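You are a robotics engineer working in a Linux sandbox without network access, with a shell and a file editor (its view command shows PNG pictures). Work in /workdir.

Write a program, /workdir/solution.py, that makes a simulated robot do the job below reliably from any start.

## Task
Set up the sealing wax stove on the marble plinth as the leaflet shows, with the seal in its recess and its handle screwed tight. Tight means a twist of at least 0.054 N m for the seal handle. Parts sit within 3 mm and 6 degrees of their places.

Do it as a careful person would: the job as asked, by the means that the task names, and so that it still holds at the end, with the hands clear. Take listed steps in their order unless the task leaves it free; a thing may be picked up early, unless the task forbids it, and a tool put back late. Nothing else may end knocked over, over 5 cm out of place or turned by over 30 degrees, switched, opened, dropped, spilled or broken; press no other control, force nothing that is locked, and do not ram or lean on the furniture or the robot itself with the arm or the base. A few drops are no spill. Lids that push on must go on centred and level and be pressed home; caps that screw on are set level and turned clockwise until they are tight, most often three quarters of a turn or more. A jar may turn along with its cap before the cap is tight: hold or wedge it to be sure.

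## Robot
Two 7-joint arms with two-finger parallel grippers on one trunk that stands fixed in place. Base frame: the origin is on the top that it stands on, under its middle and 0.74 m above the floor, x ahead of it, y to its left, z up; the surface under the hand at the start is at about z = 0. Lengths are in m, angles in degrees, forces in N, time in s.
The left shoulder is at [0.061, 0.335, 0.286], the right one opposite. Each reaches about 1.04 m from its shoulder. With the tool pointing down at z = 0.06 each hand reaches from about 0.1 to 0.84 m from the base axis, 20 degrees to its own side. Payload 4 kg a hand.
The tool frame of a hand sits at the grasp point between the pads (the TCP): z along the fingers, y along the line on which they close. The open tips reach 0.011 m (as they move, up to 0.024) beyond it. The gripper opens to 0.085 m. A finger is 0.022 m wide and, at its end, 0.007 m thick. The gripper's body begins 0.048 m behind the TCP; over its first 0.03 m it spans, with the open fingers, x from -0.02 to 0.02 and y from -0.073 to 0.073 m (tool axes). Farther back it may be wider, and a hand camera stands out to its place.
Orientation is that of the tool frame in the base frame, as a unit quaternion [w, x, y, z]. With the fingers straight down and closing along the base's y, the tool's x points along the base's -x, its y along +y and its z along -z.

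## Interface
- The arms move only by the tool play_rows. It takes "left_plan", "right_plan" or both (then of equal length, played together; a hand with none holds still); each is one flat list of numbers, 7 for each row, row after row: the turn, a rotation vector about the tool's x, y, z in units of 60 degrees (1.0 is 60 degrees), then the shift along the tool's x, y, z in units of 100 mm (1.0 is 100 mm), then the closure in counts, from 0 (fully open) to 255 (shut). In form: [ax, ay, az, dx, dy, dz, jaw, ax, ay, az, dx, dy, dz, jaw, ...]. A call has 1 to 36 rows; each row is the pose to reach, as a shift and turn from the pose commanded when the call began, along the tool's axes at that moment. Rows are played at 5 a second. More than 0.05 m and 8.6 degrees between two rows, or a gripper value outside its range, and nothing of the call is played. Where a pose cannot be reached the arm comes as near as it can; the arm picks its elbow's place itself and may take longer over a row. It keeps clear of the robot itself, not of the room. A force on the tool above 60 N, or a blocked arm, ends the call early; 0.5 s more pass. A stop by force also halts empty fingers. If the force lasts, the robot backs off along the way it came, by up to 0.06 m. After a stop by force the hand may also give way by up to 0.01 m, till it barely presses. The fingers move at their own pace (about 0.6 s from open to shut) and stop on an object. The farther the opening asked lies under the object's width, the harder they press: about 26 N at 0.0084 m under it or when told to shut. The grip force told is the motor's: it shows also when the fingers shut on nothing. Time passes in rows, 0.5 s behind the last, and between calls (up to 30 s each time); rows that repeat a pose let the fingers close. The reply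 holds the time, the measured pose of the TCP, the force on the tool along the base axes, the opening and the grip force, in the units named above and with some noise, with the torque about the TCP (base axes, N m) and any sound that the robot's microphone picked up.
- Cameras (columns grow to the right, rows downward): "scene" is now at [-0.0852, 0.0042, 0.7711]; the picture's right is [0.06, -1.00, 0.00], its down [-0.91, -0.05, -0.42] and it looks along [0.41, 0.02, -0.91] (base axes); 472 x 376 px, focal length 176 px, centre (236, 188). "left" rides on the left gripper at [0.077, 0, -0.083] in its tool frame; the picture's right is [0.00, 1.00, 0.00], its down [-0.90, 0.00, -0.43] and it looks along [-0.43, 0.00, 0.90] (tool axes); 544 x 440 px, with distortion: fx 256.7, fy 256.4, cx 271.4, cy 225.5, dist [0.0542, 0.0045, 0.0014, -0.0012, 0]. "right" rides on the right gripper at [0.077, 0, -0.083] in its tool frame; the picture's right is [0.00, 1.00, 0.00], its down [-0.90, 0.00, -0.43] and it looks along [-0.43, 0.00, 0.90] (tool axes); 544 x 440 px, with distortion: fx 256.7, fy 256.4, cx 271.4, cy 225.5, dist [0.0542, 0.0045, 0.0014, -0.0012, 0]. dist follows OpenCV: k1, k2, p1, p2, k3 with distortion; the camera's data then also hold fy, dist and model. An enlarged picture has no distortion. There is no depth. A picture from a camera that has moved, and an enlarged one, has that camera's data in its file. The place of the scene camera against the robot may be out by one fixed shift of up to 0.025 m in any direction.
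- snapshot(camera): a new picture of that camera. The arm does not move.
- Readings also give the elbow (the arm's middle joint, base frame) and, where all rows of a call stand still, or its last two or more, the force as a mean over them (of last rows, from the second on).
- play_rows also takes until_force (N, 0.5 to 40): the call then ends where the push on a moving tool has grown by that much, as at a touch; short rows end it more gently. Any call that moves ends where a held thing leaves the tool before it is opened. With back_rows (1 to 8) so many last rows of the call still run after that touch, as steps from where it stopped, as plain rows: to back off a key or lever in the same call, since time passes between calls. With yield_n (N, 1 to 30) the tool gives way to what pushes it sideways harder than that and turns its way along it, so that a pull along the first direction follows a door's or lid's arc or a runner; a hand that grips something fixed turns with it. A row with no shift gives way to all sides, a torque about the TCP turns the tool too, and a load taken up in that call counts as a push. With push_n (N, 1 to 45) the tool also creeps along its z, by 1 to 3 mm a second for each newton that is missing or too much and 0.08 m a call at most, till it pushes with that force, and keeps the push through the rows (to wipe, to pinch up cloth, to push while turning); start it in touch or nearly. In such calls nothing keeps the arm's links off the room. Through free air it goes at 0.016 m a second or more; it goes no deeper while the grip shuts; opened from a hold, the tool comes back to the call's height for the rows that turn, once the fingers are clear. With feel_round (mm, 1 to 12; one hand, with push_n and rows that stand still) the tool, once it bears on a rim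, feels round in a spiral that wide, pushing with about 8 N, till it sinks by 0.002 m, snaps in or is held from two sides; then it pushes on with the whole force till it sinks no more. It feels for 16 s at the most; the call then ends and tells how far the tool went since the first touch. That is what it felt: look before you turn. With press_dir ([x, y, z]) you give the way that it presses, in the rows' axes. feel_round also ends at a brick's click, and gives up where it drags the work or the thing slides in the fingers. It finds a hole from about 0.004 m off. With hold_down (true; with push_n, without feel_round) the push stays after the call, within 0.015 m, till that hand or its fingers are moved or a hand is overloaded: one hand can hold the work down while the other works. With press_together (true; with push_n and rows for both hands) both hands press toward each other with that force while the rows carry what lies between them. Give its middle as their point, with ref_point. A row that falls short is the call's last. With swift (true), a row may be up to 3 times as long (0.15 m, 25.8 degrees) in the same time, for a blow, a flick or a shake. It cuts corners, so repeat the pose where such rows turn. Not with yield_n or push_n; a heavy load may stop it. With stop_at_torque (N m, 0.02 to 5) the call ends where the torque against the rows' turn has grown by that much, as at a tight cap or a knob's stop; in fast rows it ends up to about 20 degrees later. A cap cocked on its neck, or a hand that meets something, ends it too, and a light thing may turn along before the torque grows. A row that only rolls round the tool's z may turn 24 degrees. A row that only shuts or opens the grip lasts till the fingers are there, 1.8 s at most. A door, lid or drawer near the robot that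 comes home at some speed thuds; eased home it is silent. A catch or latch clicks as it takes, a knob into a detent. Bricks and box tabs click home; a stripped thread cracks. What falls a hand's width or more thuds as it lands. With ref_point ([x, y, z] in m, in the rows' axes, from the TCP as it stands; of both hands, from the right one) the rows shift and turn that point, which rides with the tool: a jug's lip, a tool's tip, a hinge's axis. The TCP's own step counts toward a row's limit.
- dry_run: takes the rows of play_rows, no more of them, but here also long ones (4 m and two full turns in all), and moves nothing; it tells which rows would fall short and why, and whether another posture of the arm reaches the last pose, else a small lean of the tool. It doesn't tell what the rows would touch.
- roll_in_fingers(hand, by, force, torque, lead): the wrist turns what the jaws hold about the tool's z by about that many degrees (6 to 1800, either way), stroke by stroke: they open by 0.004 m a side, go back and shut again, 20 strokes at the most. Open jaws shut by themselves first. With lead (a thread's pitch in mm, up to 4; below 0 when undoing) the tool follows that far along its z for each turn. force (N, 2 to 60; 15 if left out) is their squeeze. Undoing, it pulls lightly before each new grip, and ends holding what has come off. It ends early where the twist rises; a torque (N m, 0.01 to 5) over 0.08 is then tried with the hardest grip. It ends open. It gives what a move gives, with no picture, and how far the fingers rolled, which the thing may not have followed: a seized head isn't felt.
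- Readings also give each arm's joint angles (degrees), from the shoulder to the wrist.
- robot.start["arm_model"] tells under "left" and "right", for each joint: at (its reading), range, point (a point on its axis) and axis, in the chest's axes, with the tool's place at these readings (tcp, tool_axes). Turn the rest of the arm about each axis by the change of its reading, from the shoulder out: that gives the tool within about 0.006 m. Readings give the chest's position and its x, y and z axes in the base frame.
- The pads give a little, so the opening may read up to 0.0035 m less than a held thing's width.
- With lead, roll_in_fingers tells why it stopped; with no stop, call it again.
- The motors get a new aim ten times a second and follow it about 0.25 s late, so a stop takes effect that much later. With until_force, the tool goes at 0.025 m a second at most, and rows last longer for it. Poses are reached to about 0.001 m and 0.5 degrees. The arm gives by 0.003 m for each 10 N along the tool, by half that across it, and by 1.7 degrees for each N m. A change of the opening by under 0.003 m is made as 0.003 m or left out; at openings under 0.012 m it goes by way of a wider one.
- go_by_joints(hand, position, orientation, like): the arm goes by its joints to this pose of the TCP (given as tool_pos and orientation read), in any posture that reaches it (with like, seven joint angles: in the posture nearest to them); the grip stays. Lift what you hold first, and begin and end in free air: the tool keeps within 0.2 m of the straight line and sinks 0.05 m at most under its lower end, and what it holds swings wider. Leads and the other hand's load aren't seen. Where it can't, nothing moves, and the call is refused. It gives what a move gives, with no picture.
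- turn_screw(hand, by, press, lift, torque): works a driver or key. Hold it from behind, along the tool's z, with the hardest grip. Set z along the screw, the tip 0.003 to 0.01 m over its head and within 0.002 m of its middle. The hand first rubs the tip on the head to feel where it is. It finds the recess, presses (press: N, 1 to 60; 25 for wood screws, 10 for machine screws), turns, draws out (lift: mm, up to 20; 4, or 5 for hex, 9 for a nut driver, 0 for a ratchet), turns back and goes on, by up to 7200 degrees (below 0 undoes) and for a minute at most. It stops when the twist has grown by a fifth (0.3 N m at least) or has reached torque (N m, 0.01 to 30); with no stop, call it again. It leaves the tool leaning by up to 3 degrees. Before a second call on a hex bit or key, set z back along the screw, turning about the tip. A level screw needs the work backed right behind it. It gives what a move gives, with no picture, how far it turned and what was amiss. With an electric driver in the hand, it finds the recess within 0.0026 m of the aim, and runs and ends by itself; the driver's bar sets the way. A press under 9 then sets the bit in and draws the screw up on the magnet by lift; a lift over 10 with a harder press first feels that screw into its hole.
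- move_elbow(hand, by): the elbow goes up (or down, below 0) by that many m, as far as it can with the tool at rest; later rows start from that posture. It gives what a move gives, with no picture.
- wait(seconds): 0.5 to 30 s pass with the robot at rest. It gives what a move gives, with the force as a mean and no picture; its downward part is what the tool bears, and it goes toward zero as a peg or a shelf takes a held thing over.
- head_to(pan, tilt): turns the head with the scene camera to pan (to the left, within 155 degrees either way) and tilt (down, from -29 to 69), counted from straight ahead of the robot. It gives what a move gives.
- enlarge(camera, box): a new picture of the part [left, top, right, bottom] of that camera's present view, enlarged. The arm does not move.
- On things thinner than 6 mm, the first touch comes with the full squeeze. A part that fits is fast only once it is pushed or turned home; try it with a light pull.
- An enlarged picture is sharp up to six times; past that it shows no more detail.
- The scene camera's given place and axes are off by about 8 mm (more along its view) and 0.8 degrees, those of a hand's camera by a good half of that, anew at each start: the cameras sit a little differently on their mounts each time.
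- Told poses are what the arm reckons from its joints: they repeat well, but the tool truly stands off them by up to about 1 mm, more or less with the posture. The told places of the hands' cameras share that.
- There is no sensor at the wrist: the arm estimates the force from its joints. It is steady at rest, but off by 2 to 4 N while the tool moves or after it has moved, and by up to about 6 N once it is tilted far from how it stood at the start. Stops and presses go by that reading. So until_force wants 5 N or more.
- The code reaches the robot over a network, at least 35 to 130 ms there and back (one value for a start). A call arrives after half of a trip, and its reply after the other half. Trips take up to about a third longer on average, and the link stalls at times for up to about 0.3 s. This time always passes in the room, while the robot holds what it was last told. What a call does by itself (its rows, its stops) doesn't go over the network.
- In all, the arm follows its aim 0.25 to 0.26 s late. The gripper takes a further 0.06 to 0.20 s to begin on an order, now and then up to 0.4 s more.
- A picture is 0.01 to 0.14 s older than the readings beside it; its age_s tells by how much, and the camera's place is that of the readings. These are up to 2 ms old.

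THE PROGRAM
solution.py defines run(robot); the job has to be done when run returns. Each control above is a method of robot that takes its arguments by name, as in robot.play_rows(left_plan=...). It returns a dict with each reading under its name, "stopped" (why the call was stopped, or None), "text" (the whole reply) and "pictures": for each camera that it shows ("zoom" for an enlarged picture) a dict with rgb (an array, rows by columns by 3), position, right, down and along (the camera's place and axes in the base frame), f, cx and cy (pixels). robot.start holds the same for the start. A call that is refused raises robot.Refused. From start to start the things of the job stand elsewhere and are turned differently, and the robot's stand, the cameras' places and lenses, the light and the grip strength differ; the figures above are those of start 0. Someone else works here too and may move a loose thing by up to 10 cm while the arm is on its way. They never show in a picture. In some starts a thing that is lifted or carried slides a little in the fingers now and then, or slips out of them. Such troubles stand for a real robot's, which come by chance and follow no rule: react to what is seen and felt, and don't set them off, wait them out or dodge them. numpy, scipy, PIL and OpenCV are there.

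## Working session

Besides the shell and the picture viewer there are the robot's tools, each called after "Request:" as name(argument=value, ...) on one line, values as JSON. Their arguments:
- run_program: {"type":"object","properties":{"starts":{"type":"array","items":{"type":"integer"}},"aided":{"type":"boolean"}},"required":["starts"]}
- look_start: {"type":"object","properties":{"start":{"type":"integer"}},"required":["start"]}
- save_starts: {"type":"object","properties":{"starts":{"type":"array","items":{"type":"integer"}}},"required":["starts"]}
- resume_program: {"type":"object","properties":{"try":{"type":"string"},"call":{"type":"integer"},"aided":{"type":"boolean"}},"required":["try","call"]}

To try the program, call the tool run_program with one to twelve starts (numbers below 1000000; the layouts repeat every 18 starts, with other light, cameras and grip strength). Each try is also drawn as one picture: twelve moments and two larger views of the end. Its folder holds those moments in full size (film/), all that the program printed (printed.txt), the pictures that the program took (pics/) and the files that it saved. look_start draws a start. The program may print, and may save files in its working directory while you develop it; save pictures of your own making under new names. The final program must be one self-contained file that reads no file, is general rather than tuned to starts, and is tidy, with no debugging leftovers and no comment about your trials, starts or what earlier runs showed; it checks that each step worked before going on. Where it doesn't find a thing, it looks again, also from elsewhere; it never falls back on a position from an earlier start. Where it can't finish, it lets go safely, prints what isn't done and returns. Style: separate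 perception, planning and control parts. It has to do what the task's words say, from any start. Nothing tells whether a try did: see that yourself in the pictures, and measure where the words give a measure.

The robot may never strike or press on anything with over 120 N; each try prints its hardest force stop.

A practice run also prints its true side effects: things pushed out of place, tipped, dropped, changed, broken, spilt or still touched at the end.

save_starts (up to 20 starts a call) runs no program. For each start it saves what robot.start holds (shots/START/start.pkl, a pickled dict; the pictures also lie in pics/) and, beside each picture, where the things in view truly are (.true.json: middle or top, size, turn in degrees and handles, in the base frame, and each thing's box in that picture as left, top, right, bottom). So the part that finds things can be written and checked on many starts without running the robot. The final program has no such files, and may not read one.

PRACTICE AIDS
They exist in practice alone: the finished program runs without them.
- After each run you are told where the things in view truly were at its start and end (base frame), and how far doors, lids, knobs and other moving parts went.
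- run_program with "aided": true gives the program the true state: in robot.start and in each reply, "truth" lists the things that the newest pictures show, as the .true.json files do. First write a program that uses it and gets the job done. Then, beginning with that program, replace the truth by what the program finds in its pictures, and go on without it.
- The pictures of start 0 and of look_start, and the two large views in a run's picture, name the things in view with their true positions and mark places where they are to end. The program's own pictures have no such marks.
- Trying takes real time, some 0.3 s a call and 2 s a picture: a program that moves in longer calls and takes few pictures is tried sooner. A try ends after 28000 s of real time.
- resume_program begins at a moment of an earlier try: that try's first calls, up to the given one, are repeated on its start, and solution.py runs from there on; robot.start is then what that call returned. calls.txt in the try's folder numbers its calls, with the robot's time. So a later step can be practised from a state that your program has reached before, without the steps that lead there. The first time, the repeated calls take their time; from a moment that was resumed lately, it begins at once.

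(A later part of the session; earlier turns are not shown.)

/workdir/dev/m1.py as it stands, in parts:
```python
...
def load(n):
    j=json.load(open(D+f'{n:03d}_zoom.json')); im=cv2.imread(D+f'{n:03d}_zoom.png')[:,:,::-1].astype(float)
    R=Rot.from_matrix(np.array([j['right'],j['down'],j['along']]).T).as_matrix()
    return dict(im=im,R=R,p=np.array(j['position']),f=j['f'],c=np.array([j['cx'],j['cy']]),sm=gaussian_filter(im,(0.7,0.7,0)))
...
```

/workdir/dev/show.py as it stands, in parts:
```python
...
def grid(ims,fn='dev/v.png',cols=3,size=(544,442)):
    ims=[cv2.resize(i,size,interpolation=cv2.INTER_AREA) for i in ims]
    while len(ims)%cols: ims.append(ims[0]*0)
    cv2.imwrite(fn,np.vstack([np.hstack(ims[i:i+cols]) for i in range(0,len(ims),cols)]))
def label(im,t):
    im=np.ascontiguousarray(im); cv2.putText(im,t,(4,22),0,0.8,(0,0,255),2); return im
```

Request:
run_program(starts=[0,1,2,3,5,6,7,10,11,12,13,14], aided=true)

```text
start 0: the program ran to its end; ended at 49 s after 52 calls; force stops 0; side effects: none; picture: runs/012_start0/film.png
truly, at the start (base frame, m): marble plinth middle [0.335, 0.036, 0.026], turned 160.0 degrees; tea light middle [0.25, 0.219, 0.019], turned 139.0 degrees; brass pillar middle [0.26, 0.275, 0.046], turned -90.0 degrees; brass pillar middle [0.33, 0.275, 0.046], turned -90.0 degrees; stove plate middle [0.36, 0.195, 0.027], turned -90.0 degrees; melting spoon middle [0.356, -0.285, 0.024], turned -109.0 degrees; square seal head middle [0.188, -0.261, 0.014], turned 88.0 degrees; seal handle middle [0.147, -0.047, 0.013], turned -99.0 degrees; blue project board middle [0.34, 0.035, 0.012], turned -90.0 degrees; wax stove leaflet middle [0.612, -0.038, 0.133], turned -89.0 degrees; towel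 middle [0.315, 0.658, 0.008], its own corners [[0.434, 0.808, 0.003], [0.252, 0.822, 0.001], [0.238, 0.507, 0.001], [0.368, 0.501, 0.001]], 44% lying open
truly, at the end (base frame, m): marble plinth middle [0.335, 0.036, 0.026], turned 160.0 degrees; tea light middle [0.25, 0.219, 0.019], turned 139.0 degrees; brass pillar middle [0.26, 0.275, 0.046], turned -90.0 degrees; brass pillar middle [0.33, 0.275, 0.046], turned -90.0 degrees; stove plate middle [0.36, 0.195, 0.027], turned -90.0 degrees; melting spoon middle [0.356, -0.285, 0.024], turned -109.0 degrees; square seal head middle [0.188, -0.261, 0.014], turned 88.0 degrees; seal handle middle [0.147, -0.047, 0.013], turned -99.0 degrees; blue project board middle [0.34, 0.035, 0.012], turned -90.0 degrees; wax stove leaflet middle [0.612, -0.038, 0.133], turned -89.0 degrees; towel middle [0.315, 0.658, 0.008], its own corners [[0.434, 0.808, 0.003], [0.252, 0.822, 0.001], [0.238, 0.507, 0.001], [0.368, 0.501, 0.001]], 44% lying open
settle [ 0.e+00 -1.e-04  0.e+00]
outside far square seal head left
outside far melting spoon left
outside far tea light right
outside far pillar 26 28 right
pillar 26 28 settle [ 0.0001 -0.0002  0.0001] [-0.0005  0.0007  0.    ] None
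stove plate settle [0.     0.0002 0.0002] [-0.0004 -0.0003 -0.0007] None
tea light settle [0.0003 0.     0.    ] [-0.0002  0.0002 -0.0005] None
marble plinth settle [0.     0.0002 0.0003] [-0.0005  0.     -0.0005] None
marble plinth settle [-0.0001  0.0001 -0.0002] [ 0.     -0.0002  0.    ] None
melting spoon settle [0.0002 0.0001 0.0002] [-0.0002  0.      0.0001] None
seal handle settle [ 0.0004  0.     -0.0002] [-0.0004 -0.      0.0003] None
square seal head settle [0.     0.0005 0.    ] [-0.0005 -0.0008  0.0001] None
marble plinth settle [ 0.0002 -0.0004  0.0004] [-0.0001  0.0007 -0.0004] None
marble plinth settle [ 0.0002  0.0001 -0.0002] [-0.0001 -0.0003  0.0003] None
right hand would fall short: row 1 (row 1: joint 4 at its end (1 is at the shoulder); short by 0.162 m and 38.0 degrees; no clear posture reaches the last pose from here)
right hand would fall short: row 1 (row 1: joint 6, 7 at its end (1 is at the shoulder); short by 0.195 m and 73.0 degrees; another posture of the arm reaches the last pose)

start 1: the program ran to its end; ended at 46 s after 52 calls; force stops 0; side effects: none; picture: runs/012_start1/film.png
truly, at the start (base frame, m): marble plinth middle [0.355, -0.088, 0.026], turned -19.0 degrees; tea light middle [0.208, 0.042, 0.019], turned 45.0 degrees; brass pillar middle [0.26, 0.235, 0.046], turned -90.0 degrees; brass pillar middle [0.26, 0.175, 0.046], turned -90.0 degrees; brass pillar middle [0.33, 0.235, 0.046], turned -90.0 degrees; brass pillar middle [0.33, 0.175, 0.046], turned -90.0 degrees; stove plate middle [0.36, 0.095, 0.027], turned -90.0 degrees; melting spoon middle [0.394, -0.325, 0.024], turned -31.0 degrees; square seal head middle [0.205, -0.23, 0.025], turned -61.0 degrees; seal handle middle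 [0.236, -0.321, 0.024], turned 142.0 degrees; wax stove leaflet middle [0.605, -0.097, 0.133], turned -90.0 degrees; blue project board middle [0.34, -0.065, 0.012], turned -90.0 degrees
truly, at the end (base frame, m): marble plinth middle [0.355, -0.088, 0.026], turned -19.0 degrees; tea light middle [0.208, 0.042, 0.019], turned 45.0 degrees; brass pillar middle [0.26, 0.235, 0.046], turned -90.0 degrees; brass pillar middle [0.26, 0.175, 0.046], turned -90.0 degrees; brass pillar middle [0.33, 0.235, 0.046], turned -90.0 degrees; brass pillar middle [0.33, 0.175, 0.046], turned -90.0 degrees; stove plate middle [0.36, 0.095, 0.027], turned -90.0 degrees; melting spoon middle [0.394, -0.325, 0.024], turned -31.0 degrees; square seal head middle [0.205, -0.23, 0.025], turned -61.0 degrees; seal handle middle [0.236, -0.321, 0.024], turned 142.0 degrees; blue project board middle [0.34, -0.065, 0.012], turned -90.0 degrees; wax stove leaflet middle [0.605, -0.097, 0.133], turned -90.0 degrees; towel middle [0.315, 0.558, 0.008], its own corners [[0.434, 0.708, 0.003], [0.252, 0.722, 0.001], [0.238, 0.407, 0.001], [0.367, 0.402, 0.001]], 44% lying open
settle [ 2.e-04 -1.e-04 -1.e-04]
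outside far square seal head left
outside far seal handle left
outside far melting spoon left
outside far pillar 26 18 right
pillar 26 18 settle [0.0002 0.0001 0.    ] [-0.0005 -0.0005  0.0001] None
stove plate settle [-0.0003  0.0004  0.0002] [ 0.0005 -0.0007  0.    ] None
tea light settle [ 0.0004 -0.0001 -0.0002] [-0.0003 -0.0002  0.0008] None
marble plinth settle [-0.0001  0.0001 -0.0001] [ 0.0005 -0.0001  0.0003] None
marble plinth settle [0.     0.     0.0001] [ 0.0002 -0.0002 -0.0002] None
melting spoon settle [0.0001 0.     0.0003] [-0.0004 -0.0001 -0.0004] None
seal handle settle [ 0.0004  0.0001 -0.0001] [-0.0007 -0.0004 -0.0001] None
square seal head settle [ 0.     -0.0002 -0.0001] [-0.0007 -0.0002  0.0004] None
marble plinth settle [-0.0001 -0.0005  0.0001] [-0.0001  0.      0.    ] None
marble plinth settle [-0.0001  0.0002  0.0002] [ 0.0002 -0.0001 -0.0002] None
right hand would fall short: row 1 (row 1: joint 4 at its end (1 is at the shoulder); short by 0.16 m and 47.0 degrees; no clear posture reaches the last pose from here)
right hand would fall short: row 1 (row 1: joint 6, 7 at its end (1 is at the shoulder); short by 0.108 m and 75.0 degrees; another posture of the arm reaches the last pose)

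start 2: the program ran to its end; ended at 49 s after 52 calls; force stops 0; side effects: none; picture: runs/012_start2/film.png
truly, at the start (base frame, m): marble plinth middle [0.332, -0.134, 0.026], turned -166.0 degrees; tea light middle [0.154, 0.175, 0.019], turned -91.0 degrees; brass pillar middle [0.21, 0.235, 0.046], turned -90.0 degrees; brass pillar middle [0.21, 0.175, 0.046], turned -90.0 degrees; brass pillar middle [0.28, 0.235, 0.046], turned -90.0 degrees; brass pillar middle [0.28, 0.175, 0.046], turned -90.0 degrees; stove plate middle [0.31, 0.095, 0.027], turned -90.0 degrees; melting spoon middle [0.343, -0.28, 0.019], turned -34.0 degrees; square seal head middle [0.163, -0.112, 0.025], turned 31.0 degrees; seal handle middle [0.22, -0.371, 0.024], turned -122.0 degrees; wax stove leaflet middle [0.561, -0.142, 0.133], turned -89.0 degrees; blue project board middle [0.29, -0.065, 0.012], turned -90.0 degrees
truly, at the end (base frame, m): marble plinth middle [0.332, -0.134, 0.026], turned -166.0 degrees; tea light middle [0.154, 0.175, 0.019], turned -91.0 degrees; brass pillar middle [0.21, 0.235, 0.046], turned -90.0 degrees; brass pillar middle [0.21, 0.175, 0.046], turned -90.0 degrees; brass pillar middle [0.28, 0.235, 0.046], turned -90.0 degrees; brass pillar middle [0.28, 0.175, 0.046], turned -90.0 degrees; stove plate middle [0.31, 0.095, 0.027], turned -90.0 degrees; melting spoon middle [0.343, -0.28, 0.019], turned -34.0 degrees; square seal head middle [0.163, -0.112, 0.025], turned 31.0 degrees; seal handle middle [0.22, -0.371, 0.024], turned -122.0 degrees; blue project board middle [0.29, -0.065, 0.012], turned -90.0 degrees; wax stove leaflet middle [0.561, -0.142, 0.133], turned -89.0 degrees; towel middle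 [0.265, 0.558, 0.008], its own corners [[0.384, 0.708, 0.003], [0.202, 0.722, 0.001], [0.188, 0.407, 0.001], [0.318, 0.401, 0.001]], 44% lying open
settle [ 4.e-04  1.e-04 -1.e-04]
outside far seal handle left
outside far melting spoon left
outside far tea light right
outside far pillar 21 18 right
pillar 21 18 settle [0.0003 0.     0.0001] [-0.0003 -0.0002  0.0004] None
stove plate settle [-0.0001  0.0003  0.0002] [-0.0004  0.      0.0001] None
tea light settle [ 0.0002 -0.0003  0.    ] [-0.0003  0.0004  0.0008] None
marble plinth settle [0.0001 0.0003 0.0003] [-0.0005  0.0006  0.0003] None
marble plinth settle [0.0001 0.     0.0004] [-0.0002 -0.0001  0.    ] None
melting spoon settle [0.     0.     0.0002] [ 0.0004  0.     -0.0004] None
seal handle settle [0.0003 0.     0.0002] [-0.      0.0004  0.    ] None
square seal head settle [ 0.0002 -0.0004  0.    ] [-0.0007  0.0001 -0.0004] None
marble plinth settle [-0.0002  0.0002  0.0001] [ 0.0001 -0.0007 -0.0002] None
marble plinth settle [ 0.     -0.0001  0.0001] [-0.0002  0.      0.0002] None
right hand would fall short: row 1 (row 1: joint 4 at its end (1 is at the shoulder); short by 0.157 m and 52.0 degrees; no clear posture reaches the last pose from here)
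right hand would fall short: row 1 (row 1: joint 6, 7 at its end (1 is at the shoulder); short by 0.065 m and 71.0 degrees; another posture of the arm reaches the last pose)

start 3: the program ran to its end; ended at 46 s after 53 calls; force stops 0; side effects: none; picture: runs/012_start3/film.png
truly, at the start (base frame, m): marble plinth middle [0.321, -0.135, 0.026], turned 166.0 degrees; tea light middle [0.436, -0.03, 0.019], turned 86.0 degrees; brass pillar middle [0.33, 0.235, 0.046], turned -90.0 degrees; brass pillar middle [0.33, 0.175, 0.046], turned -90.0 degrees; stove plate middle [0.36, 0.095, 0.027], turned -90.0 degrees; melting spoon middle [0.302, -0.312, 0.019], turned 102.0 degrees; square seal head middle [0.164, -0.116, 0.014], turned 19.0 degrees; seal handle middle [0.152, -0.31, 0.013], turned -124.0 degrees; wax stove leaflet middle [0.613, -0.042, 0.133], turned -90.0 degrees; blue project board middle [0.34, -0.065, 0.012], turned -90.0 degrees
truly, at the end (base frame, m): marble plinth middle [0.321, -0.135, 0.026], turned 166.0 degrees; tea light middle [0.436, -0.03, 0.019], turned 86.0 degrees; brass pillar middle [0.33, 0.235, 0.046], turned -90.0 degrees; brass pillar middle [0.33, 0.175, 0.046], turned -90.0 degrees; stove plate middle [0.36, 0.095, 0.027], turned -90.0 degrees; melting spoon middle [0.302, -0.312, 0.019], turned 102.0 degrees; square seal head middle [0.164, -0.116, 0.014], turned 19.0 degrees; seal handle middle [0.152, -0.31, 0.013], turned -124.0 degrees; blue project board middle [0.34, -0.065, 0.012], turned -90.0 degrees; wax stove leaflet middle [0.613, -0.042, 0.133], turned -90.0 degrees
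settle [ 0.0002 -0.0001  0.    ]
outside far seal handle left
outside far melting spoon left
outside far pillar 26 18 right
pillar 26 18 settle [-0.0001 -0.0002  0.0001] [0.0007 0.0002 0.0001] None
stove plate settle [ 0.0001 -0.0001 -0.0002] [ 0.0002  0.0007 -0.0001] None
tea light settle [-0.0003  0.0002  0.0003] [ 0.0007 -0.     -0.0002] None
marble plinth settle [0.0004 0.0003 0.0004] [ 0.     -0.0004 -0.0007] None
marble plinth settle [-0.0002  0.0001 -0.0003] [ 0.     -0.0002  0.0004] None
melting spoon settle [0.0001 0.     0.0001] [-0.0003  0.      0.    ] None
seal handle settle [ 0.0001 -0.0001 -0.0001] [-0.     -0.0005  0.    ] None
square seal head settle [0.     0.0001 0.0001] [ 0.     -0.0002  0.0002] None
marble plinth settle [0.0003 0.     0.0006] [-0.0002 -0.0007 -0.0005] None
marble plinth settle [-0.0001 -0.0004  0.    ] [0.0002 0.0001 0.0001] None
right hand would fall short: row 1 (row 1: joint 4 at its end (1 is at the shoulder); short by 0.157 m and 54.0 degrees; no clear posture reaches the last pose from here)
right hand would fall short: row 1 (row 1: joint 6, 7 at its end (1 is at the shoulder); short by 0.06 m and 68.0 degrees; another posture of the arm reaches the last pose)

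start 5: the program ran to its end; ended at 46 s after 52 calls; force stops 0; side effects: none; picture: runs/012_start5/film.png
truly, at the start (base frame, m): marble plinth middle [0.341, -0.147, 0.026], turned -179.0 degrees; tea light middle [0.31, -0.038, 0.019], turned -23.0 degrees; brass pillar middle [0.26, 0.235, 0.046], turned -90.0 degrees; brass pillar middle [0.26, 0.175, 0.046], turned -90.0 degrees; brass pillar middle [0.33, 0.235, 0.046], turned -90.0 degrees; brass pillar middle [0.33, 0.175, 0.046], turned -90.0 degrees; stove plate middle [0.36, 0.095, 0.027], turned -90.0 degrees; melting spoon middle [0.417, -0.323, 0.024], turned -43.0 degrees; square seal head middle [0.171, -0.287, 0.014], turned 138.0 degrees; seal handle middle [0.131, -0.166, 0.013], turned -116.0 degrees; wax stove leaflet middle [0.6, -0.046, 0.133], turned -88.0 degrees; blue project board middle [0.34, -0.065, 0.012], turned -90.0 degrees; towel middle [0.315, 0.558, 0.008], its own corners [[0.434, 0.708, 0.003], [0.252, 0.722, 0.001], [0.238, 0.407, 0.001], [0.367, 0.402, 0.001]], 44% lying open
truly, at the end (base frame, m): marble plinth middle [0.341, -0.147, 0.026], turned -179.0 degrees; tea light middle [0.31, -0.038, 0.019], turned -23.0 degrees; brass pillar middle [0.26, 0.235, 0.046], turned -90.0 degrees; brass pillar middle [0.26, 0.175, 0.046], turned -90.0 degrees; brass pillar middle [0.33, 0.235, 0.046], turned -90.0 degrees; brass pillar middle [0.33, 0.175, 0.046], turned -90.0 degrees; stove plate middle [0.36, 0.095, 0.027], turned -90.0 degrees; melting spoon middle [0.417, -0.323, 0.024], turned -43.0 degrees; square seal head middle [0.171, -0.287, 0.014], turned 138.0 degrees; seal handle middle [0.131, -0.166, 0.013], turned -116.0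 degrees; blue project board middle [0.34, -0.065, 0.012], turned -90.0 degrees; wax stove leaflet middle [0.6, -0.046, 0.133], turned -88.0 degrees; towel middle [0.315, 0.558, 0.008], its own corners [[0.434, 0.708, 0.003], [0.252, 0.722, 0.001], [0.238, 0.407, 0.001], [0.367, 0.402, 0.001]], 44% lying open
settle [1.e-04 2.e-04 1.e-04]
outside far square seal head left
outside far seal handle left
outside far melting spoon left
outside far pillar 26 18 right
pillar 26 18 settle [0.0001 0.0001 0.0001] [ 0.0002 -0.0002  0.0002] None
stove plate settle [-0.0002  0.0004  0.0003] [ 0.0003 -0.0007 -0.0002] None
tea light settle [0.0002 0.0003 0.0003] [-0.0002 -0.0007  0.0001] None
marble plinth settle [0.0003 0.0004 0.0005] [-0.0001 -0.0004 -0.0003] None
marble plinth settle [-0.0001  0.      0.0004] [ 0.0003 -0.0005 -0.0006] None
melting spoon settle [ 0.     -0.0001  0.0001] [-0.0001 -0.0001 -0.0005] None
seal handle settle [ 0.0002  0.0001 -0.0001] [-0.0006 -0.0004  0.0004] None
square seal head settle [ 0.0011 -0.0004 -0.0002] [-0.0007 -0.0002 -0.0001] None
marble plinth settle [ 0.     -0.0002  0.0002] [-0.0004  0.     -0.0004] None
marble plinth settle [0.0001 0.     0.0001] [-0.0004 -0.0004 -0.0003] None
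right hand would fall short: row 1 (row 1: joint 4 at its end (1 is at the shoulder); short by 0.157 m and 52.0 degrees; no clear posture reaches the last pose from here)
right hand would fall short: row 1 (row 1: joint 6, 7 at its end (1 is at the shoulder); short by 0.063 m and 74.0 degrees; another posture of the arm reaches the last pose)

start 6: the program ran to its end; ended at 48 s after 54 calls; force stops 0; side effects: none; picture: runs/012_start6/film.png
truly, at the start (base frame, m): marble plinth middle [0.375, -0.087, 0.026], turned 1.0 degrees; tea light middle [0.426, 0.01, 0.019], turned 31.0 degrees; brass pillar middle [0.26, 0.235, 0.046], turned -90.0 degrees; brass pillar middle [0.26, 0.175, 0.046], turned -90.0 degrees; brass pillar middle [0.33, 0.235, 0.046], turned -90.0 degrees; brass pillar middle [0.33, 0.175, 0.046], turned -90.0 degrees; stove plate middle [0.36, 0.095, 0.027], turned -90.0 degrees; melting spoon middle [0.319, -0.385, 0.019], turned 99.0 degrees; square seal head middle [0.188, -0.07, 0.019], turned 111.0 degrees; seal handle middle [0.159, -0.144, 0.013], turned -135.0 degrees; wax stove leaflet middle [0.609, -0.052, 0.133], turned -91.0 degrees; blue project board middle [0.34, -0.065, 0.012], turned -90.0 degrees; towel middle [0.315, 0.558, 0.008], its own corners [[0.434, 0.708, 0.003], [0.252, 0.722, 0.001], [0.238, 0.407, 0.001], [0.367, 0.402, 0.001]], 44% lying open
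truly, at the end (base frame, m): marble plinth middle [0.375, -0.087, 0.026], turned 1.0 degrees; tea light middle [0.426, 0.01, 0.019], turned 31.0 degrees; brass pillar middle [0.26, 0.235, 0.046], turned -90.0 degrees; brass pillar middle [0.26, 0.175, 0.046], turned -90.0 degrees; brass pillar middle [0.33, 0.235, 0.046], turned -90.0 degrees; brass pillar middle [0.33, 0.175, 0.046], turned -90.0 degrees; stove plate middle [0.36, 0.095, 0.027], turned -90.0 degrees; melting spoon middle [0.319, -0.385, 0.019], turned 99.0 degrees; square seal head middle [0.188, -0.07, 0.019], turned 111.0 degrees; seal handle middle [0.159, -0.144, 0.013], turned -135.0 degrees; blue project board middle [0.34, -0.065, 0.012], turned -90.0 degrees; wax stove leaflet middle [0.609, -0.052, 0.133], turned -91.0 degrees; towel middle [0.315, 0.558, 0.008], its own corners [[0.434, 0.708, 0.003], [0.252, 0.722, 0.001], [0.238, 0.407, 0.001], [0.367, 0.402, 0.001]], 44% lying open
settle [ 0.e+00  0.e+00 -1.e-04]
outside far melting spoon left
outside far pillar 26 18 right
pillar 26 18 settle [0.0001 0.     0.    ] [-0.0005  0.0002  0.0007] None
stove plate settle [-0.0001  0.0003  0.0002] [ 0.0002 -0.0005  0.    ] None
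tea light settle [0.     0.0005 0.0002] [-0.0007 -0.0005  0.    ] None
marble plinth settle [0.0003 0.0002 0.0005] [-0.001   0.0002 -0.0004] None
marble plinth settle [ 0.     -0.0001  0.0008] [-0.0004 -0.0002 -0.0003] None
melting spoon settle [ 0.      0.0001 -0.0001] [-0.0002  0.0003 -0.0003] None
seal handle settle [ 0.0001 -0.0003  0.0001] [-0.0001 -0.0001 -0.0004] None
square seal head settle [-0.0001  0.     -0.0001] [ 0.0001 -0.0001 -0.0002] None
marble plinth settle [-0.0003  0.0003  0.0002] [ 0.0006 -0.0004  0.0003] None
marble plinth settle [-0.0005  0.0001 -0.0001] [ 0.0009 -0.0004 -0.0001] None
right hand would fall short: row 1 (row 1: joint 4 at its end (1 is at the shoulder); short by 0.16 m and 44.0 degrees; no clear posture reaches the last pose from here)
right hand would fall short: row 1 (row 1: joint 6, 7 at its end (1 is at the shoulder); short by 0.125 m and 81.0 degrees; another posture of the arm reaches the last pose)

start 7: the program ran to its end; ended at 44 s after 52 calls; force stops 0; side effects: none; picture: runs/012_start7/film.png
truly, at the start (base frame, m): marble plinth middle [0.3, -0.144, 0.026], turned -114.0 degrees; tea light middle [0.215, 0.086, 0.019], turned -174.0 degrees; brass pillar middle [0.257, 0.227, 0.046], turned -90.0 degrees; brass pillar middle [0.257, 0.167, 0.046], turned -90.0 degrees; brass pillar middle [0.327, 0.228, 0.046], turned -90.0 degrees; brass pillar middle [0.327, 0.168, 0.046], turned -90.0 degrees; stove plate middle [0.358, 0.088, 0.027], turned -90.0 degrees; melting spoon middle [0.399, -0.342, 0.027], turned -94.0 degrees; square seal head middle [0.189, -0.29, 0.02], turned 124.0 degrees; seal handle middle [0.251, -0.378, 0.024], turned 33.0 degrees; wax stove leaflet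 middle [0.604, -0.093, 0.133], turned -92.0 degrees; blue project board middle [0.339, -0.072, 0.012], turned -90.0 degrees
truly, at the end (base frame, m): marble plinth middle [0.3, -0.144, 0.026], turned -114.0 degrees; tea light middle [0.215, 0.086, 0.019], turned -174.0 degrees; brass pillar middle [0.257, 0.227, 0.046], turned -90.0 degrees; brass pillar middle [0.257, 0.167, 0.046], turned -90.0 degrees; brass pillar middle [0.327, 0.228, 0.046], turned -90.0 degrees; brass pillar middle [0.327, 0.168, 0.046], turned -90.0 degrees; stove plate middle [0.358, 0.088, 0.027], turned -90.0 degrees; melting spoon middle [0.399, -0.342, 0.027], turned -94.0 degrees; square seal head middle [0.189, -0.29, 0.02], turned 124.0 degrees; seal handle middle [0.251, -0.378, 0.024], turned 33.0 degrees; blue project board middle [0.339, -0.072, 0.012], turned -90.0 degrees; wax stove leaflet middle [0.604, -0.093, 0.133], turned -92.0 degrees; towel middle [0.315, 0.558, 0.008], its own corners [[0.434, 0.708, 0.003], [0.252, 0.722, 0.001], [0.238, 0.407, 0.001], [0.368, 0.401, 0.001]], 44% lying open
settle [ 5.e-04  1.e-04 -1.e-04]
outside far square seal head left
outside far seal handle left
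outside far melting spoon left
outside far pillar 26 17 right
pillar 26 17 settle [0.0002 0.0001 0.0001] [ 0.     -0.0001 -0.0001] None
stove plate settle [-0.0001  0.0002  0.0001] [ 0.     -0.0003 -0.0003] None
tea light settle [ 0.0004 -0.0001 -0.0001] [-0.0004  0.0001  0.0003] None
marble plinth settle [0.0001 0.     0.0003] [-0.0066  0.0179 -0.0001] None
marble plinth settle [-0.0003  0.      0.0001] [-0.0062  0.018  -0.0003] None
melting spoon settle [0.0002 0.0001 0.0003] [-0.0004 -0.0002 -0.0001] None
seal handle settle [0.0002 0.0001 0.    ] [ 0.0002 -0.0002  0.0003] None
square seal head settle [ 0.     -0.0001 -0.0001] [ 0.0001 -0.0002 -0.0002] None
marble plinth settle [ 0.     -0.0002  0.0002] [-0.0004  0.0002  0.    ] None
marble plinth settle [ 0.     -0.0001  0.0001] [ 0.0004 -0.0003  0.0004] None
right hand would fall short: row 1 (row 1: joint 4 at its end (1 is at the shoulder); short by 0.156 m and 57.0 degrees; no clear posture reaches the last pose from here)
right hand would fall short: row 1 (row 1: joint 6, 7 at its end (1 is at the shoulder); short by 0.049 m and 64.0 degrees; another posture of the arm reaches the last pose)

start 10: the program ran to its end; ended at 45 s after 53 calls; force stops 0; side effects: none; picture: runs/012_start10/film.png
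truly, at the start (base frame, m): marble plinth middle [0.358, -0.15, 0.026], turned -20.0 degrees; tea light middle [0.4, 0.153, 0.019], turned 120.0 degrees; brass pillar middle [0.253, 0.182, 0.046], turned -90.0 degrees; brass pillar middle [0.323, 0.182, 0.046], turned -90.0 degrees; brass pillar middle [0.323, 0.122, 0.046], turned -90.0 degrees; stove plate middle [0.353, 0.042, 0.027], turned -90.0 degrees; melting spoon middle [0.393, -0.391, 0.024], turned -72.0 degrees; square seal head middle [0.238, -0.32, 0.025], turned -143.0 degrees; seal handle middle [0.168, -0.347, 0.017], turned 85.0 degrees; wax stove leaflet middle [0.614, -0.15, 0.133], turned -90.0 degrees; blue project board middle [0.332, -0.118, 0.012], turned -90.0 degrees
truly, at the end (base frame, m): marble plinth middle [0.358, -0.15, 0.026], turned -20.0 degrees; tea light middle [0.4, 0.153, 0.019], turned 120.0 degrees; brass pillar middle [0.253, 0.182, 0.046], turned -90.0 degrees; brass pillar middle [0.253, 0.122, 0.046], turned -90.0 degrees; brass pillar middle [0.323, 0.182, 0.046], turned -90.0 degrees; brass pillar middle [0.323, 0.122, 0.046], turned -90.0 degrees; stove plate middle [0.353, 0.042, 0.027], turned -90.0 degrees; melting spoon middle [0.393, -0.391, 0.024], turned -72.0 degrees; square seal head middle [0.238, -0.32, 0.025], turned -143.0 degrees; seal handle middle [0.168, -0.347, 0.017], turned 85.0 degrees; blue project board middle [0.332, -0.118, 0.012], turned -90.0 degrees; wax stove leaflet middle [0.614, -0.15, 0.133], turned -90.0 degrees; towel middle [0.315, 0.508, 0.008], its own corners [[0.434, 0.658, 0.003], [0.252, 0.672, 0.001], [0.238, 0.357, 0.001], [0.367, 0.352, 0.001]], 44% lying open
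settle [ 0.0003 -0.0002  0.0002]
outside far square seal head left
outside far seal handle left
outside far melting spoon left
pillar 25 12 settle [ 0.      0.     -0.0001] [-0.0003 -0.0005 -0.0003] None
stove plate settle [-0.0003  0.0002  0.0003] [ 0.0004 -0.0003 -0.0002] None
tea light settle [ 0.     -0.0003  0.0002] [ 0.      0.0004 -0.0006] None
marble plinth settle [0.0003 0.0004 0.0003] [-0.0006 -0.0007 -0.0004] None
marble plinth settle [ 0.      0.0001 -0.0001] [-0.0017  0.0005 -0.0001] None
melting spoon settle [0.0001 0.     0.0002] [-0.0009 -0.0001 -0.0006] None
seal handle settle [0. 0. 0.] [-0.0004 -0.0004 -0.0002] None
square seal head settle [ 0.     -0.0001 -0.0001] [-0.0004 -0.0002  0.0004] None
marble plinth settle [-0.0001  0.0002 -0.0001] [-0.0001 -0.0004  0.    ] None
marble plinth settle [-0.0001  0.      0.0003] [ 0.0007 -0.0002 -0.0002] None
right hand would fall short: row 1 (row 1: joint 4 at its end (1 is at the shoulder); short by 0.158 m and 50.0 degrees; no clear posture reaches the last pose from here)
right hand would fall short: row 1 (row 1: joint 6, 7 at its end (1 is at the shoulder); short by 0.074 m and 78.0 degrees; another posture of the arm reaches the last pose)

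start 11: the program ran to its end; ended at 46 s after 55 calls; force stops 0; side effects: none; picture: runs/012_start11/film.png
truly, at the start (base frame, m): marble plinth middle [0.3, 0.035, 0.026], turned -90.0 degrees; tea light middle [0.399, 0.095, 0.019], turned -96.0 degrees; brass pillar middle [0.26, 0.335, 0.046], turned -90.0 degrees; brass pillar middle [0.26, 0.275, 0.046], turned -90.0 degrees; brass pillar middle [0.33, 0.335, 0.046], turned -90.0 degrees; brass pillar middle [0.33, 0.275, 0.046], turned -90.0 degrees; stove plate middle [0.36, 0.195, 0.027], turned -90.0 degrees; melting spoon middle [0.448, -0.26, 0.019], turned 75.0 degrees; square seal head middle [0.162, -0.114, 0.011], turned -86.0 degrees; seal handle middle [0.275, -0.185, 0.024], turned -79.0 degrees; blue project board middle [0.34, 0.035, 0.012], turned -90.0 degrees; wax stove leaflet middle [0.597, 0.073, 0.133], turned -89.0 degrees; towel middle [0.315, 0.658, 0.008], its own corners [[0.434, 0.808, 0.003], [0.252, 0.822, 0.001], [0.238, 0.507, 0.001], [0.367, 0.502, 0.001]], 44% lying open
truly, at the end (base frame, m): marble plinth middle [0.3, 0.035, 0.026], turned -90.0 degrees; tea light middle [0.399, 0.095, 0.019], turned -96.0 degrees; brass pillar middle [0.26, 0.335, 0.046], turned -90.0 degrees; brass pillar middle [0.26, 0.275, 0.046], turned -90.0 degrees; brass pillar middle [0.33, 0.335, 0.046], turned -90.0 degrees; brass pillar middle [0.33, 0.275, 0.046], turned -90.0 degrees; stove plate middle [0.36, 0.195, 0.027], turned -90.0 degrees; melting spoon middle [0.448, -0.26, 0.019], turned 75.0 degrees; square seal head middle [0.162, -0.114, 0.011], turned -86.0 degrees; seal handle middle [0.275, -0.185, 0.024], turned -79.0 degrees;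 blue project board middle [0.34, 0.035, 0.012], turned -90.0 degrees; wax stove leaflet middle [0.597, 0.073, 0.133], turned -89.0 degrees; towel middle [0.315, 0.658, 0.008], its own corners [[0.434, 0.808, 0.003], [0.252, 0.822, 0.001], [0.238, 0.507, 0.001], [0.367, 0.502, 0.001]], 44% lying open
settle [ 2.e-04  4.e-04 -1.e-04]
outside far pillar 26 28 right
pillar 26 28 settle [ 0.0002  0.0001 -0.0001] [-0.0005 -0.0002  0.0004] None
stove plate settle [0.     0.     0.0002] [ 0.0002 -0.0002 -0.0001] None
tea light settle [0.0001 0.0003 0.0002] [-0.0004 -0.0006  0.0002] None
marble plinth settle [0.0003 0.     0.0002] [-0.0001 -0.0002  0.0003] None
marble plinth settle [ 0.      0.0001 -0.0002] [ 0.0001 -0.0006  0.0001] None
melting spoon settle [0.     0.0001 0.0004] [0.0005 0.0001 0.    ] None
seal handle settle [0.0001 0.     0.    ] [0.     0.0002 0.0002] None
square seal head settle [ 0.0004 -0.0003 -0.0001] [-0.0002 -0.0002 -0.0001] None
marble plinth settle [-0.0003 -0.0002  0.0002] [ 0.0001  0.0003 -0.0002] None
marble plinth settle [-0.0002  0.      0.0001] [ 0.0006  0.     -0.0001] None
right hand would fall short: row 1 (row 1: joint 4 at its end (1 is at the shoulder); short by 0.165 m and 41.0 degrees; no clear posture reaches the last pose from here)
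right hand would fall short: row 1 (row 1: joint 6, 7 at its end (1 is at the shoulder); short by 0.173 m and 66.0 degrees; another posture of the arm reaches the last pose)

start 12: the program ran to its end; ended at 47 s after 52 calls; force stops 0; side effects: none; picture: runs/012_start12/film.png
truly, at the start (base frame, m): marble plinth middle [0.327, -0.201, 0.026], turned -19.0 degrees; tea light middle [0.403, 0.172, 0.019], turned -167.0 degrees; brass pillar middle [0.26, 0.235, 0.046], turned -90.0 degrees; brass pillar middle [0.26, 0.175, 0.046], turned -90.0 degrees; brass pillar middle [0.33, 0.235, 0.046], turned -90.0 degrees; brass pillar middle [0.33, 0.175, 0.046], turned -90.0 degrees; stove plate middle [0.36, 0.095, 0.027], turned -90.0 degrees; melting spoon middle [0.283, -0.397, 0.019], turned 41.0 degrees; square seal head middle [0.162, -0.113, 0.014], turned 75.0 degrees; seal handle middle [0.129, -0.331, 0.013], turned -20.0 degrees; wax stove leaflet middle [0.595, -0.065, 0.133], turned -90.0 degrees; blue project board middle [0.34, -0.065, 0.012], turned -90.0 degrees; towel middle [0.315, 0.558, 0.008], its own corners [[0.434, 0.708, 0.003], [0.252, 0.722, 0.001], [0.238, 0.407, 0.001], [0.368, 0.401, 0.001]], 44% lying open
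truly, at the end (base frame, m): marble plinth middle [0.327, -0.201, 0.026], turned -19.0 degrees; tea light middle [0.403, 0.172, 0.019], turned -167.0 degrees; brass pillar middle [0.26, 0.235, 0.046], turned -90.0 degrees; brass pillar middle [0.26, 0.175, 0.046], turned -90.0 degrees; brass pillar middle [0.33, 0.235, 0.046], turned -90.0 degrees; brass pillar middle [0.33, 0.175, 0.046], turned -90.0 degrees; stove plate middle [0.36, 0.095, 0.027], turned -90.0 degrees; melting spoon middle [0.283, -0.397, 0.019], turned 41.0 degrees; square seal head middle [0.162, -0.113, 0.014], turned 75.0 degrees; seal handle middle [0.129, -0.331, 0.013], turned -20.0 degrees; blue project board middle [0.34, -0.065, 0.012], turned -90.0 degrees; wax stove leaflet middle [0.595, -0.065, 0.133], turned -90.0 degrees; towel middle [0.315, 0.558, 0.008], its own corners [[0.434, 0.708, 0.003], [0.252, 0.722, 0.001], [0.238, 0.407, 0.001], [0.368, 0.401, 0.001]], 44% lying open
settle [ 1.e-04  1.e-04 -1.e-04]
outside far seal handle left
outside far melting spoon left
outside far pillar 26 18 right
pillar 26 18 settle [0.0002 0.0001 0.0002] [-0.0005 -0.0003  0.    ] None
stove plate settle [-0.0002  0.0004  0.0002] [ 0.0007 -0.0003  0.0001] None
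tea light settle [0. 0. 0.] [-0.0001  0.0004  0.0002] None
marble plinth settle [ 0.      0.     -0.0001] [0.0071 0.0375 0.    ] None
marble plinth settle [-0.0003 -0.0001 -0.0001] [ 0.0077  0.0375 -0.0004] None
melting spoon settle [ 0.     -0.0001  0.0002] [ 0.      0.     -0.0007] None
seal handle settle [ 0.0002 -0.0001 -0.0001] [-0.0006 -0.0003 -0.0002] None
outside near seal handle right
square seal head settle [ 0.     -0.0001  0.    ] [ 0.0028 -0.0035  0.0003] None
marble plinth settle [-0.0003  0.0002  0.    ] [ 0.0025 -0.004   0.    ] None
marble plinth settle [0.0001 0.     0.0001] [ 0.0025 -0.0033 -0.0004] None
right hand would fall short: row 1 (row 1: joint 4 at its end (1 is at the shoulder); short by 0.176 m and 66.0 degrees; no clear posture reaches the last pose from here)
right hand would fall short: row 1 (row 1: joint 6, 7 at its end (1 is at the shoulder); short by 0.04 m and 73.0 degrees; another posture of the arm reaches the last pose)

start 13: the program ran to its end; ended at 48 s after 54 calls; force stops 0; side effects: none; picture: runs/012_start13/film.png
truly, at the start (base frame, m): marble plinth middle [0.383, -0.13, 0.026], turned -170.0 degrees; tea light middle [0.424, 0.012, 0.019], turned 34.0 degrees; brass pillar middle [0.33, 0.285, 0.046], turned -90.0 degrees; brass pillar middle [0.33, 0.225, 0.046], turned -90.0 degrees; stove plate middle [0.36, 0.145, 0.027], turned -90.0 degrees; melting spoon middle [0.398, -0.325, 0.024], turned -76.0 degrees; square seal head middle [0.174, -0.054, 0.012], turned 26.0 degrees; seal handle middle [0.163, -0.145, 0.013], turned -161.0 degrees; wax stove leaflet middle [0.609, 0.049, 0.133], turned -92.0 degrees; blue project board middle [0.34, -0.015, 0.012], turned -90.0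 degrees; towel middle [0.315, 0.608, 0.008], its own corners [[0.434, 0.758, 0.003], [0.252, 0.772, 0.001], [0.238, 0.457, 0.001], [0.367, 0.452, 0.001]], 44% lying open
truly, at the end (base frame, m): marble plinth middle [0.383, -0.13, 0.026], turned -170.0 degrees; tea light middle [0.424, 0.012, 0.019], turned 34.0 degrees; brass pillar middle [0.33, 0.285, 0.046], turned -90.0 degrees; brass pillar middle [0.33, 0.225, 0.046], turned -90.0 degrees; stove plate middle [0.36, 0.145, 0.027], turned -90.0 degrees; melting spoon middle [0.398, -0.325, 0.024], turned -76.0 degrees; square seal head middle [0.174, -0.054, 0.012], turned 26.0 degrees; seal handle middle [0.163, -0.145, 0.013], turned -161.0 degrees; blue project board middle [0.34, -0.015, 0.012], turned -90.0 degrees; wax stove leaflet middle [0.609, 0.049, 0.133], turned -92.0 degrees; towel middle [0.315, 0.608, 0.008], its own corners [[0.434, 0.758, 0.003], [0.252, 0.772, 0.001], [0.238, 0.457, 0.001], [0.367, 0.452, 0.001]], 44% lying open
settle [0.0004 0.0001 0.    ]
outside far melting spoon left
outside far pillar 26 22 right
pillar 26 22 settle [ 0.0002 -0.0001  0.    ] [ 0.     -0.0002 -0.0003] None
stove plate settle [-0.0002  0.0001  0.0002] [ 0.0001 -0.0004 -0.0004] None
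tea light settle [-0.0002 -0.001   0.0006] [-0.0004  0.0005 -0.0006] None
marble plinth settle [-0.0001  0.      0.0003] [ 0.0188  0.0663 -0.0002] None
marble plinth settle [-0.0003 -0.0001  0.    ] [ 0.019   0.0664 -0.0004] None
melting spoon settle [0.     0.     0.0003] [-0.0004 -0.0006  0.0003] None
seal handle settle [ 0.     -0.0001  0.0001] [-0.0001 -0.0004 -0.0002] None
square seal head settle [ 0.     -0.0002  0.0002] [-0.0002  0.0002 -0.0004] None
marble plinth settle [-0.0002  0.0003  0.0001] [ 0.0001 -0.0009  0.    ] None
marble plinth settle [-0.0008 -0.0001  0.    ] [ 0.0008 -0.0003 -0.0002] None
right hand would fall short: row 1 (row 1: joint 4 at its end (1 is at the shoulder); short by 0.159 m and 47.0 degrees; no clear posture reaches the last pose from here)
right hand would fall short: row 1 (row 1: joint 6, 7 at its end (1 is at the shoulder); short by 0.106 m and 84.0 degrees; another posture of the arm reaches the last pose)

start 14: the program ran to its end; ended at 48 s after 52 calls; force stops 0; side effects: none; picture: runs/012_start14/film.png
truly, at the start (base frame, m): marble plinth middle [0.298, 0.004, 0.026], turned 91.0 degrees; tea light middle [0.213, 0.257, 0.019], turned -114.0 degrees; brass pillar middle [0.26, 0.335, 0.046], turned -90.0 degrees; brass pillar middle [0.26, 0.275, 0.046], turned -90.0 degrees; brass pillar middle [0.33, 0.335, 0.046], turned -90.0 degrees; brass pillar middle [0.33, 0.275, 0.046], turned -90.0 degrees; stove plate middle [0.36, 0.195, 0.027], turned -90.0 degrees; melting spoon middle [0.483, -0.219, 0.015], turned 167.0 degrees; square seal head middle [0.214, -0.275, 0.025], turned 131.0 degrees; seal handle middle [0.173, -0.23, 0.018], turned -121.0 degrees; blue project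 board middle [0.34, 0.035, 0.012], turned -90.0 degrees; wax stove leaflet middle [0.595, 0.047, 0.133], turned -91.0 degrees; towel middle [0.315, 0.658, 0.008], its own corners [[0.434, 0.808, 0.003], [0.252, 0.822, 0.001], [0.238, 0.507, 0.001], [0.367, 0.502, 0.001]], 44% lying open
truly, at the end (base frame, m): marble plinth middle [0.298, 0.004, 0.026], turned 91.0 degrees; tea light middle [0.213, 0.257, 0.019], turned -114.0 degrees; brass pillar middle [0.26, 0.335, 0.046], turned -90.0 degrees; brass pillar middle [0.26, 0.275, 0.046], turned -90.0 degrees; brass pillar middle [0.33, 0.335, 0.046], turned -90.0 degrees; brass pillar middle [0.33, 0.275, 0.046], turned -90.0 degrees; stove plate middle [0.36, 0.195, 0.027], turned -90.0 degrees; melting spoon middle [0.483, -0.219, 0.015], turned 167.0 degrees; square seal head middle [0.214, -0.275, 0.025], turned 131.0 degrees; seal handle middle [0.173, -0.23, 0.018], turned -121.0 degrees; blue project board middle [0.34, 0.035, 0.012], turned -90.0 degrees; wax stove leaflet middle [0.595, 0.047, 0.133], turned -91.0 degrees; towel middle [0.315, 0.658, 0.008], its own corners [[0.434, 0.808, 0.003], [0.252, 0.822, 0.001], [0.238, 0.507, 0.001], [0.367, 0.502, 0.001]], 44% lying open
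settle [ 3.e-04  4.e-04 -1.e-04]
outside far square seal head left
outside far seal handle left
outside far tea light right
outside far pillar 26 28 right
pillar 26 28 settle [ 0.0001  0.     -0.0001] [-0.0004 -0.0001  0.0005] None
stove plate settle [0.     0.     0.0002] [ 0.0002 -0.0001 -0.0005] None
tea light settle [ 0.0001  0.0001 -0.0001] [-0.0001 -0.0003 -0.0003] None
marble plinth settle [0.0003 0.0003 0.0002] [-0.0003 -0.0002 -0.0005] None
marble plinth settle [-0.0001  0.     -0.0001] [ 0.0002 -0.0001 -0.0001] None
melting spoon settle [-0.0003  0.0002  0.0004] [ 0.0002 -0.0003 -0.0006] None
seal handle settle [0.0005 0.     0.    ] [-0.0004  0.0005 -0.0004] None
square seal head settle [-0.0001  0.0001  0.    ] [ 0.0001  0.     -0.0002] None
marble plinth settle [ 0.     -0.0005  0.0003] [-0.0001  0.0008 -0.0005] None
marble plinth settle [-0.0002 -0.0002  0.    ] [ 0.0002  0.0006 -0.0002] None
right hand would fall short: row 1 (row 1: joint 4 at its end (1 is at the shoulder); short by 0.164 m and 44.0 degrees; no clear posture reaches the last pose from here)
right hand would fall short: row 1 (row 1: joint 6, 7 at its end (1 is at the shoulder); short by 0.149 m and 64.0 degrees; another posture of the arm reaches the last pose)
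```

```bash
cd /workdir; python3 - <<'E'
import pickle,sys,cv2
sys.path.insert(0,'dev'); from show import *
d=pickle.load(open('runs/012_start11/log.pkl','rb'))
ims=[label(e['pic']['rgb'][...,::-1],f"{e['side'][0]} {e['name']}") for e in d['log']]
print([(e['name'],e['pic']['rgb'].shape[:2],int(e['pic']['f'])) for e in d['log']])
grid(ims,cols=6,size=(330,268))
E
```

```text
[('wide', (442, 544), 379), ('fingers', (442, 544), 506), ('wide', (442, 544), 379), ('fingers', (442, 544), 506), ('far square seal head', (442, 544), 1579), ('far square seal head', (442, 544), 1564), ('far seal handle', (442, 544), 1551), ('far seal handle', (442, 544), 1524), ('far melting spoon', (442, 544), 1390), ('far melting spoon', (442, 544), 1358), ('far tea light', (442, 544), 1531), ('far tea light', (442, 544), 1556), ('far stove plate', (442, 544), 1531), ('far stove plate', (442, 544), 1570), ('far marble plinth', (442, 544), 849), ('far marble plinth', (442, 544), 856), ('far pillar 26 28', (442, 544), 1430), ('near pillar 26 28', (442, 544), 697), ('near stove plate', (442, 544), 775), ('near tea light', (442, 544), 803), ('near marble plinth', (442, 544), 495), ('near marble plinth', (442, 544), 494), ('near melting spoon', (442, 544), 801), ('near seal handle', (442, 544), 784), ('near square seal head', (442, 544), 826), ('near marble plinth', (442, 544), 494), ('near marble plinth', (442, 544), 494)]
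```

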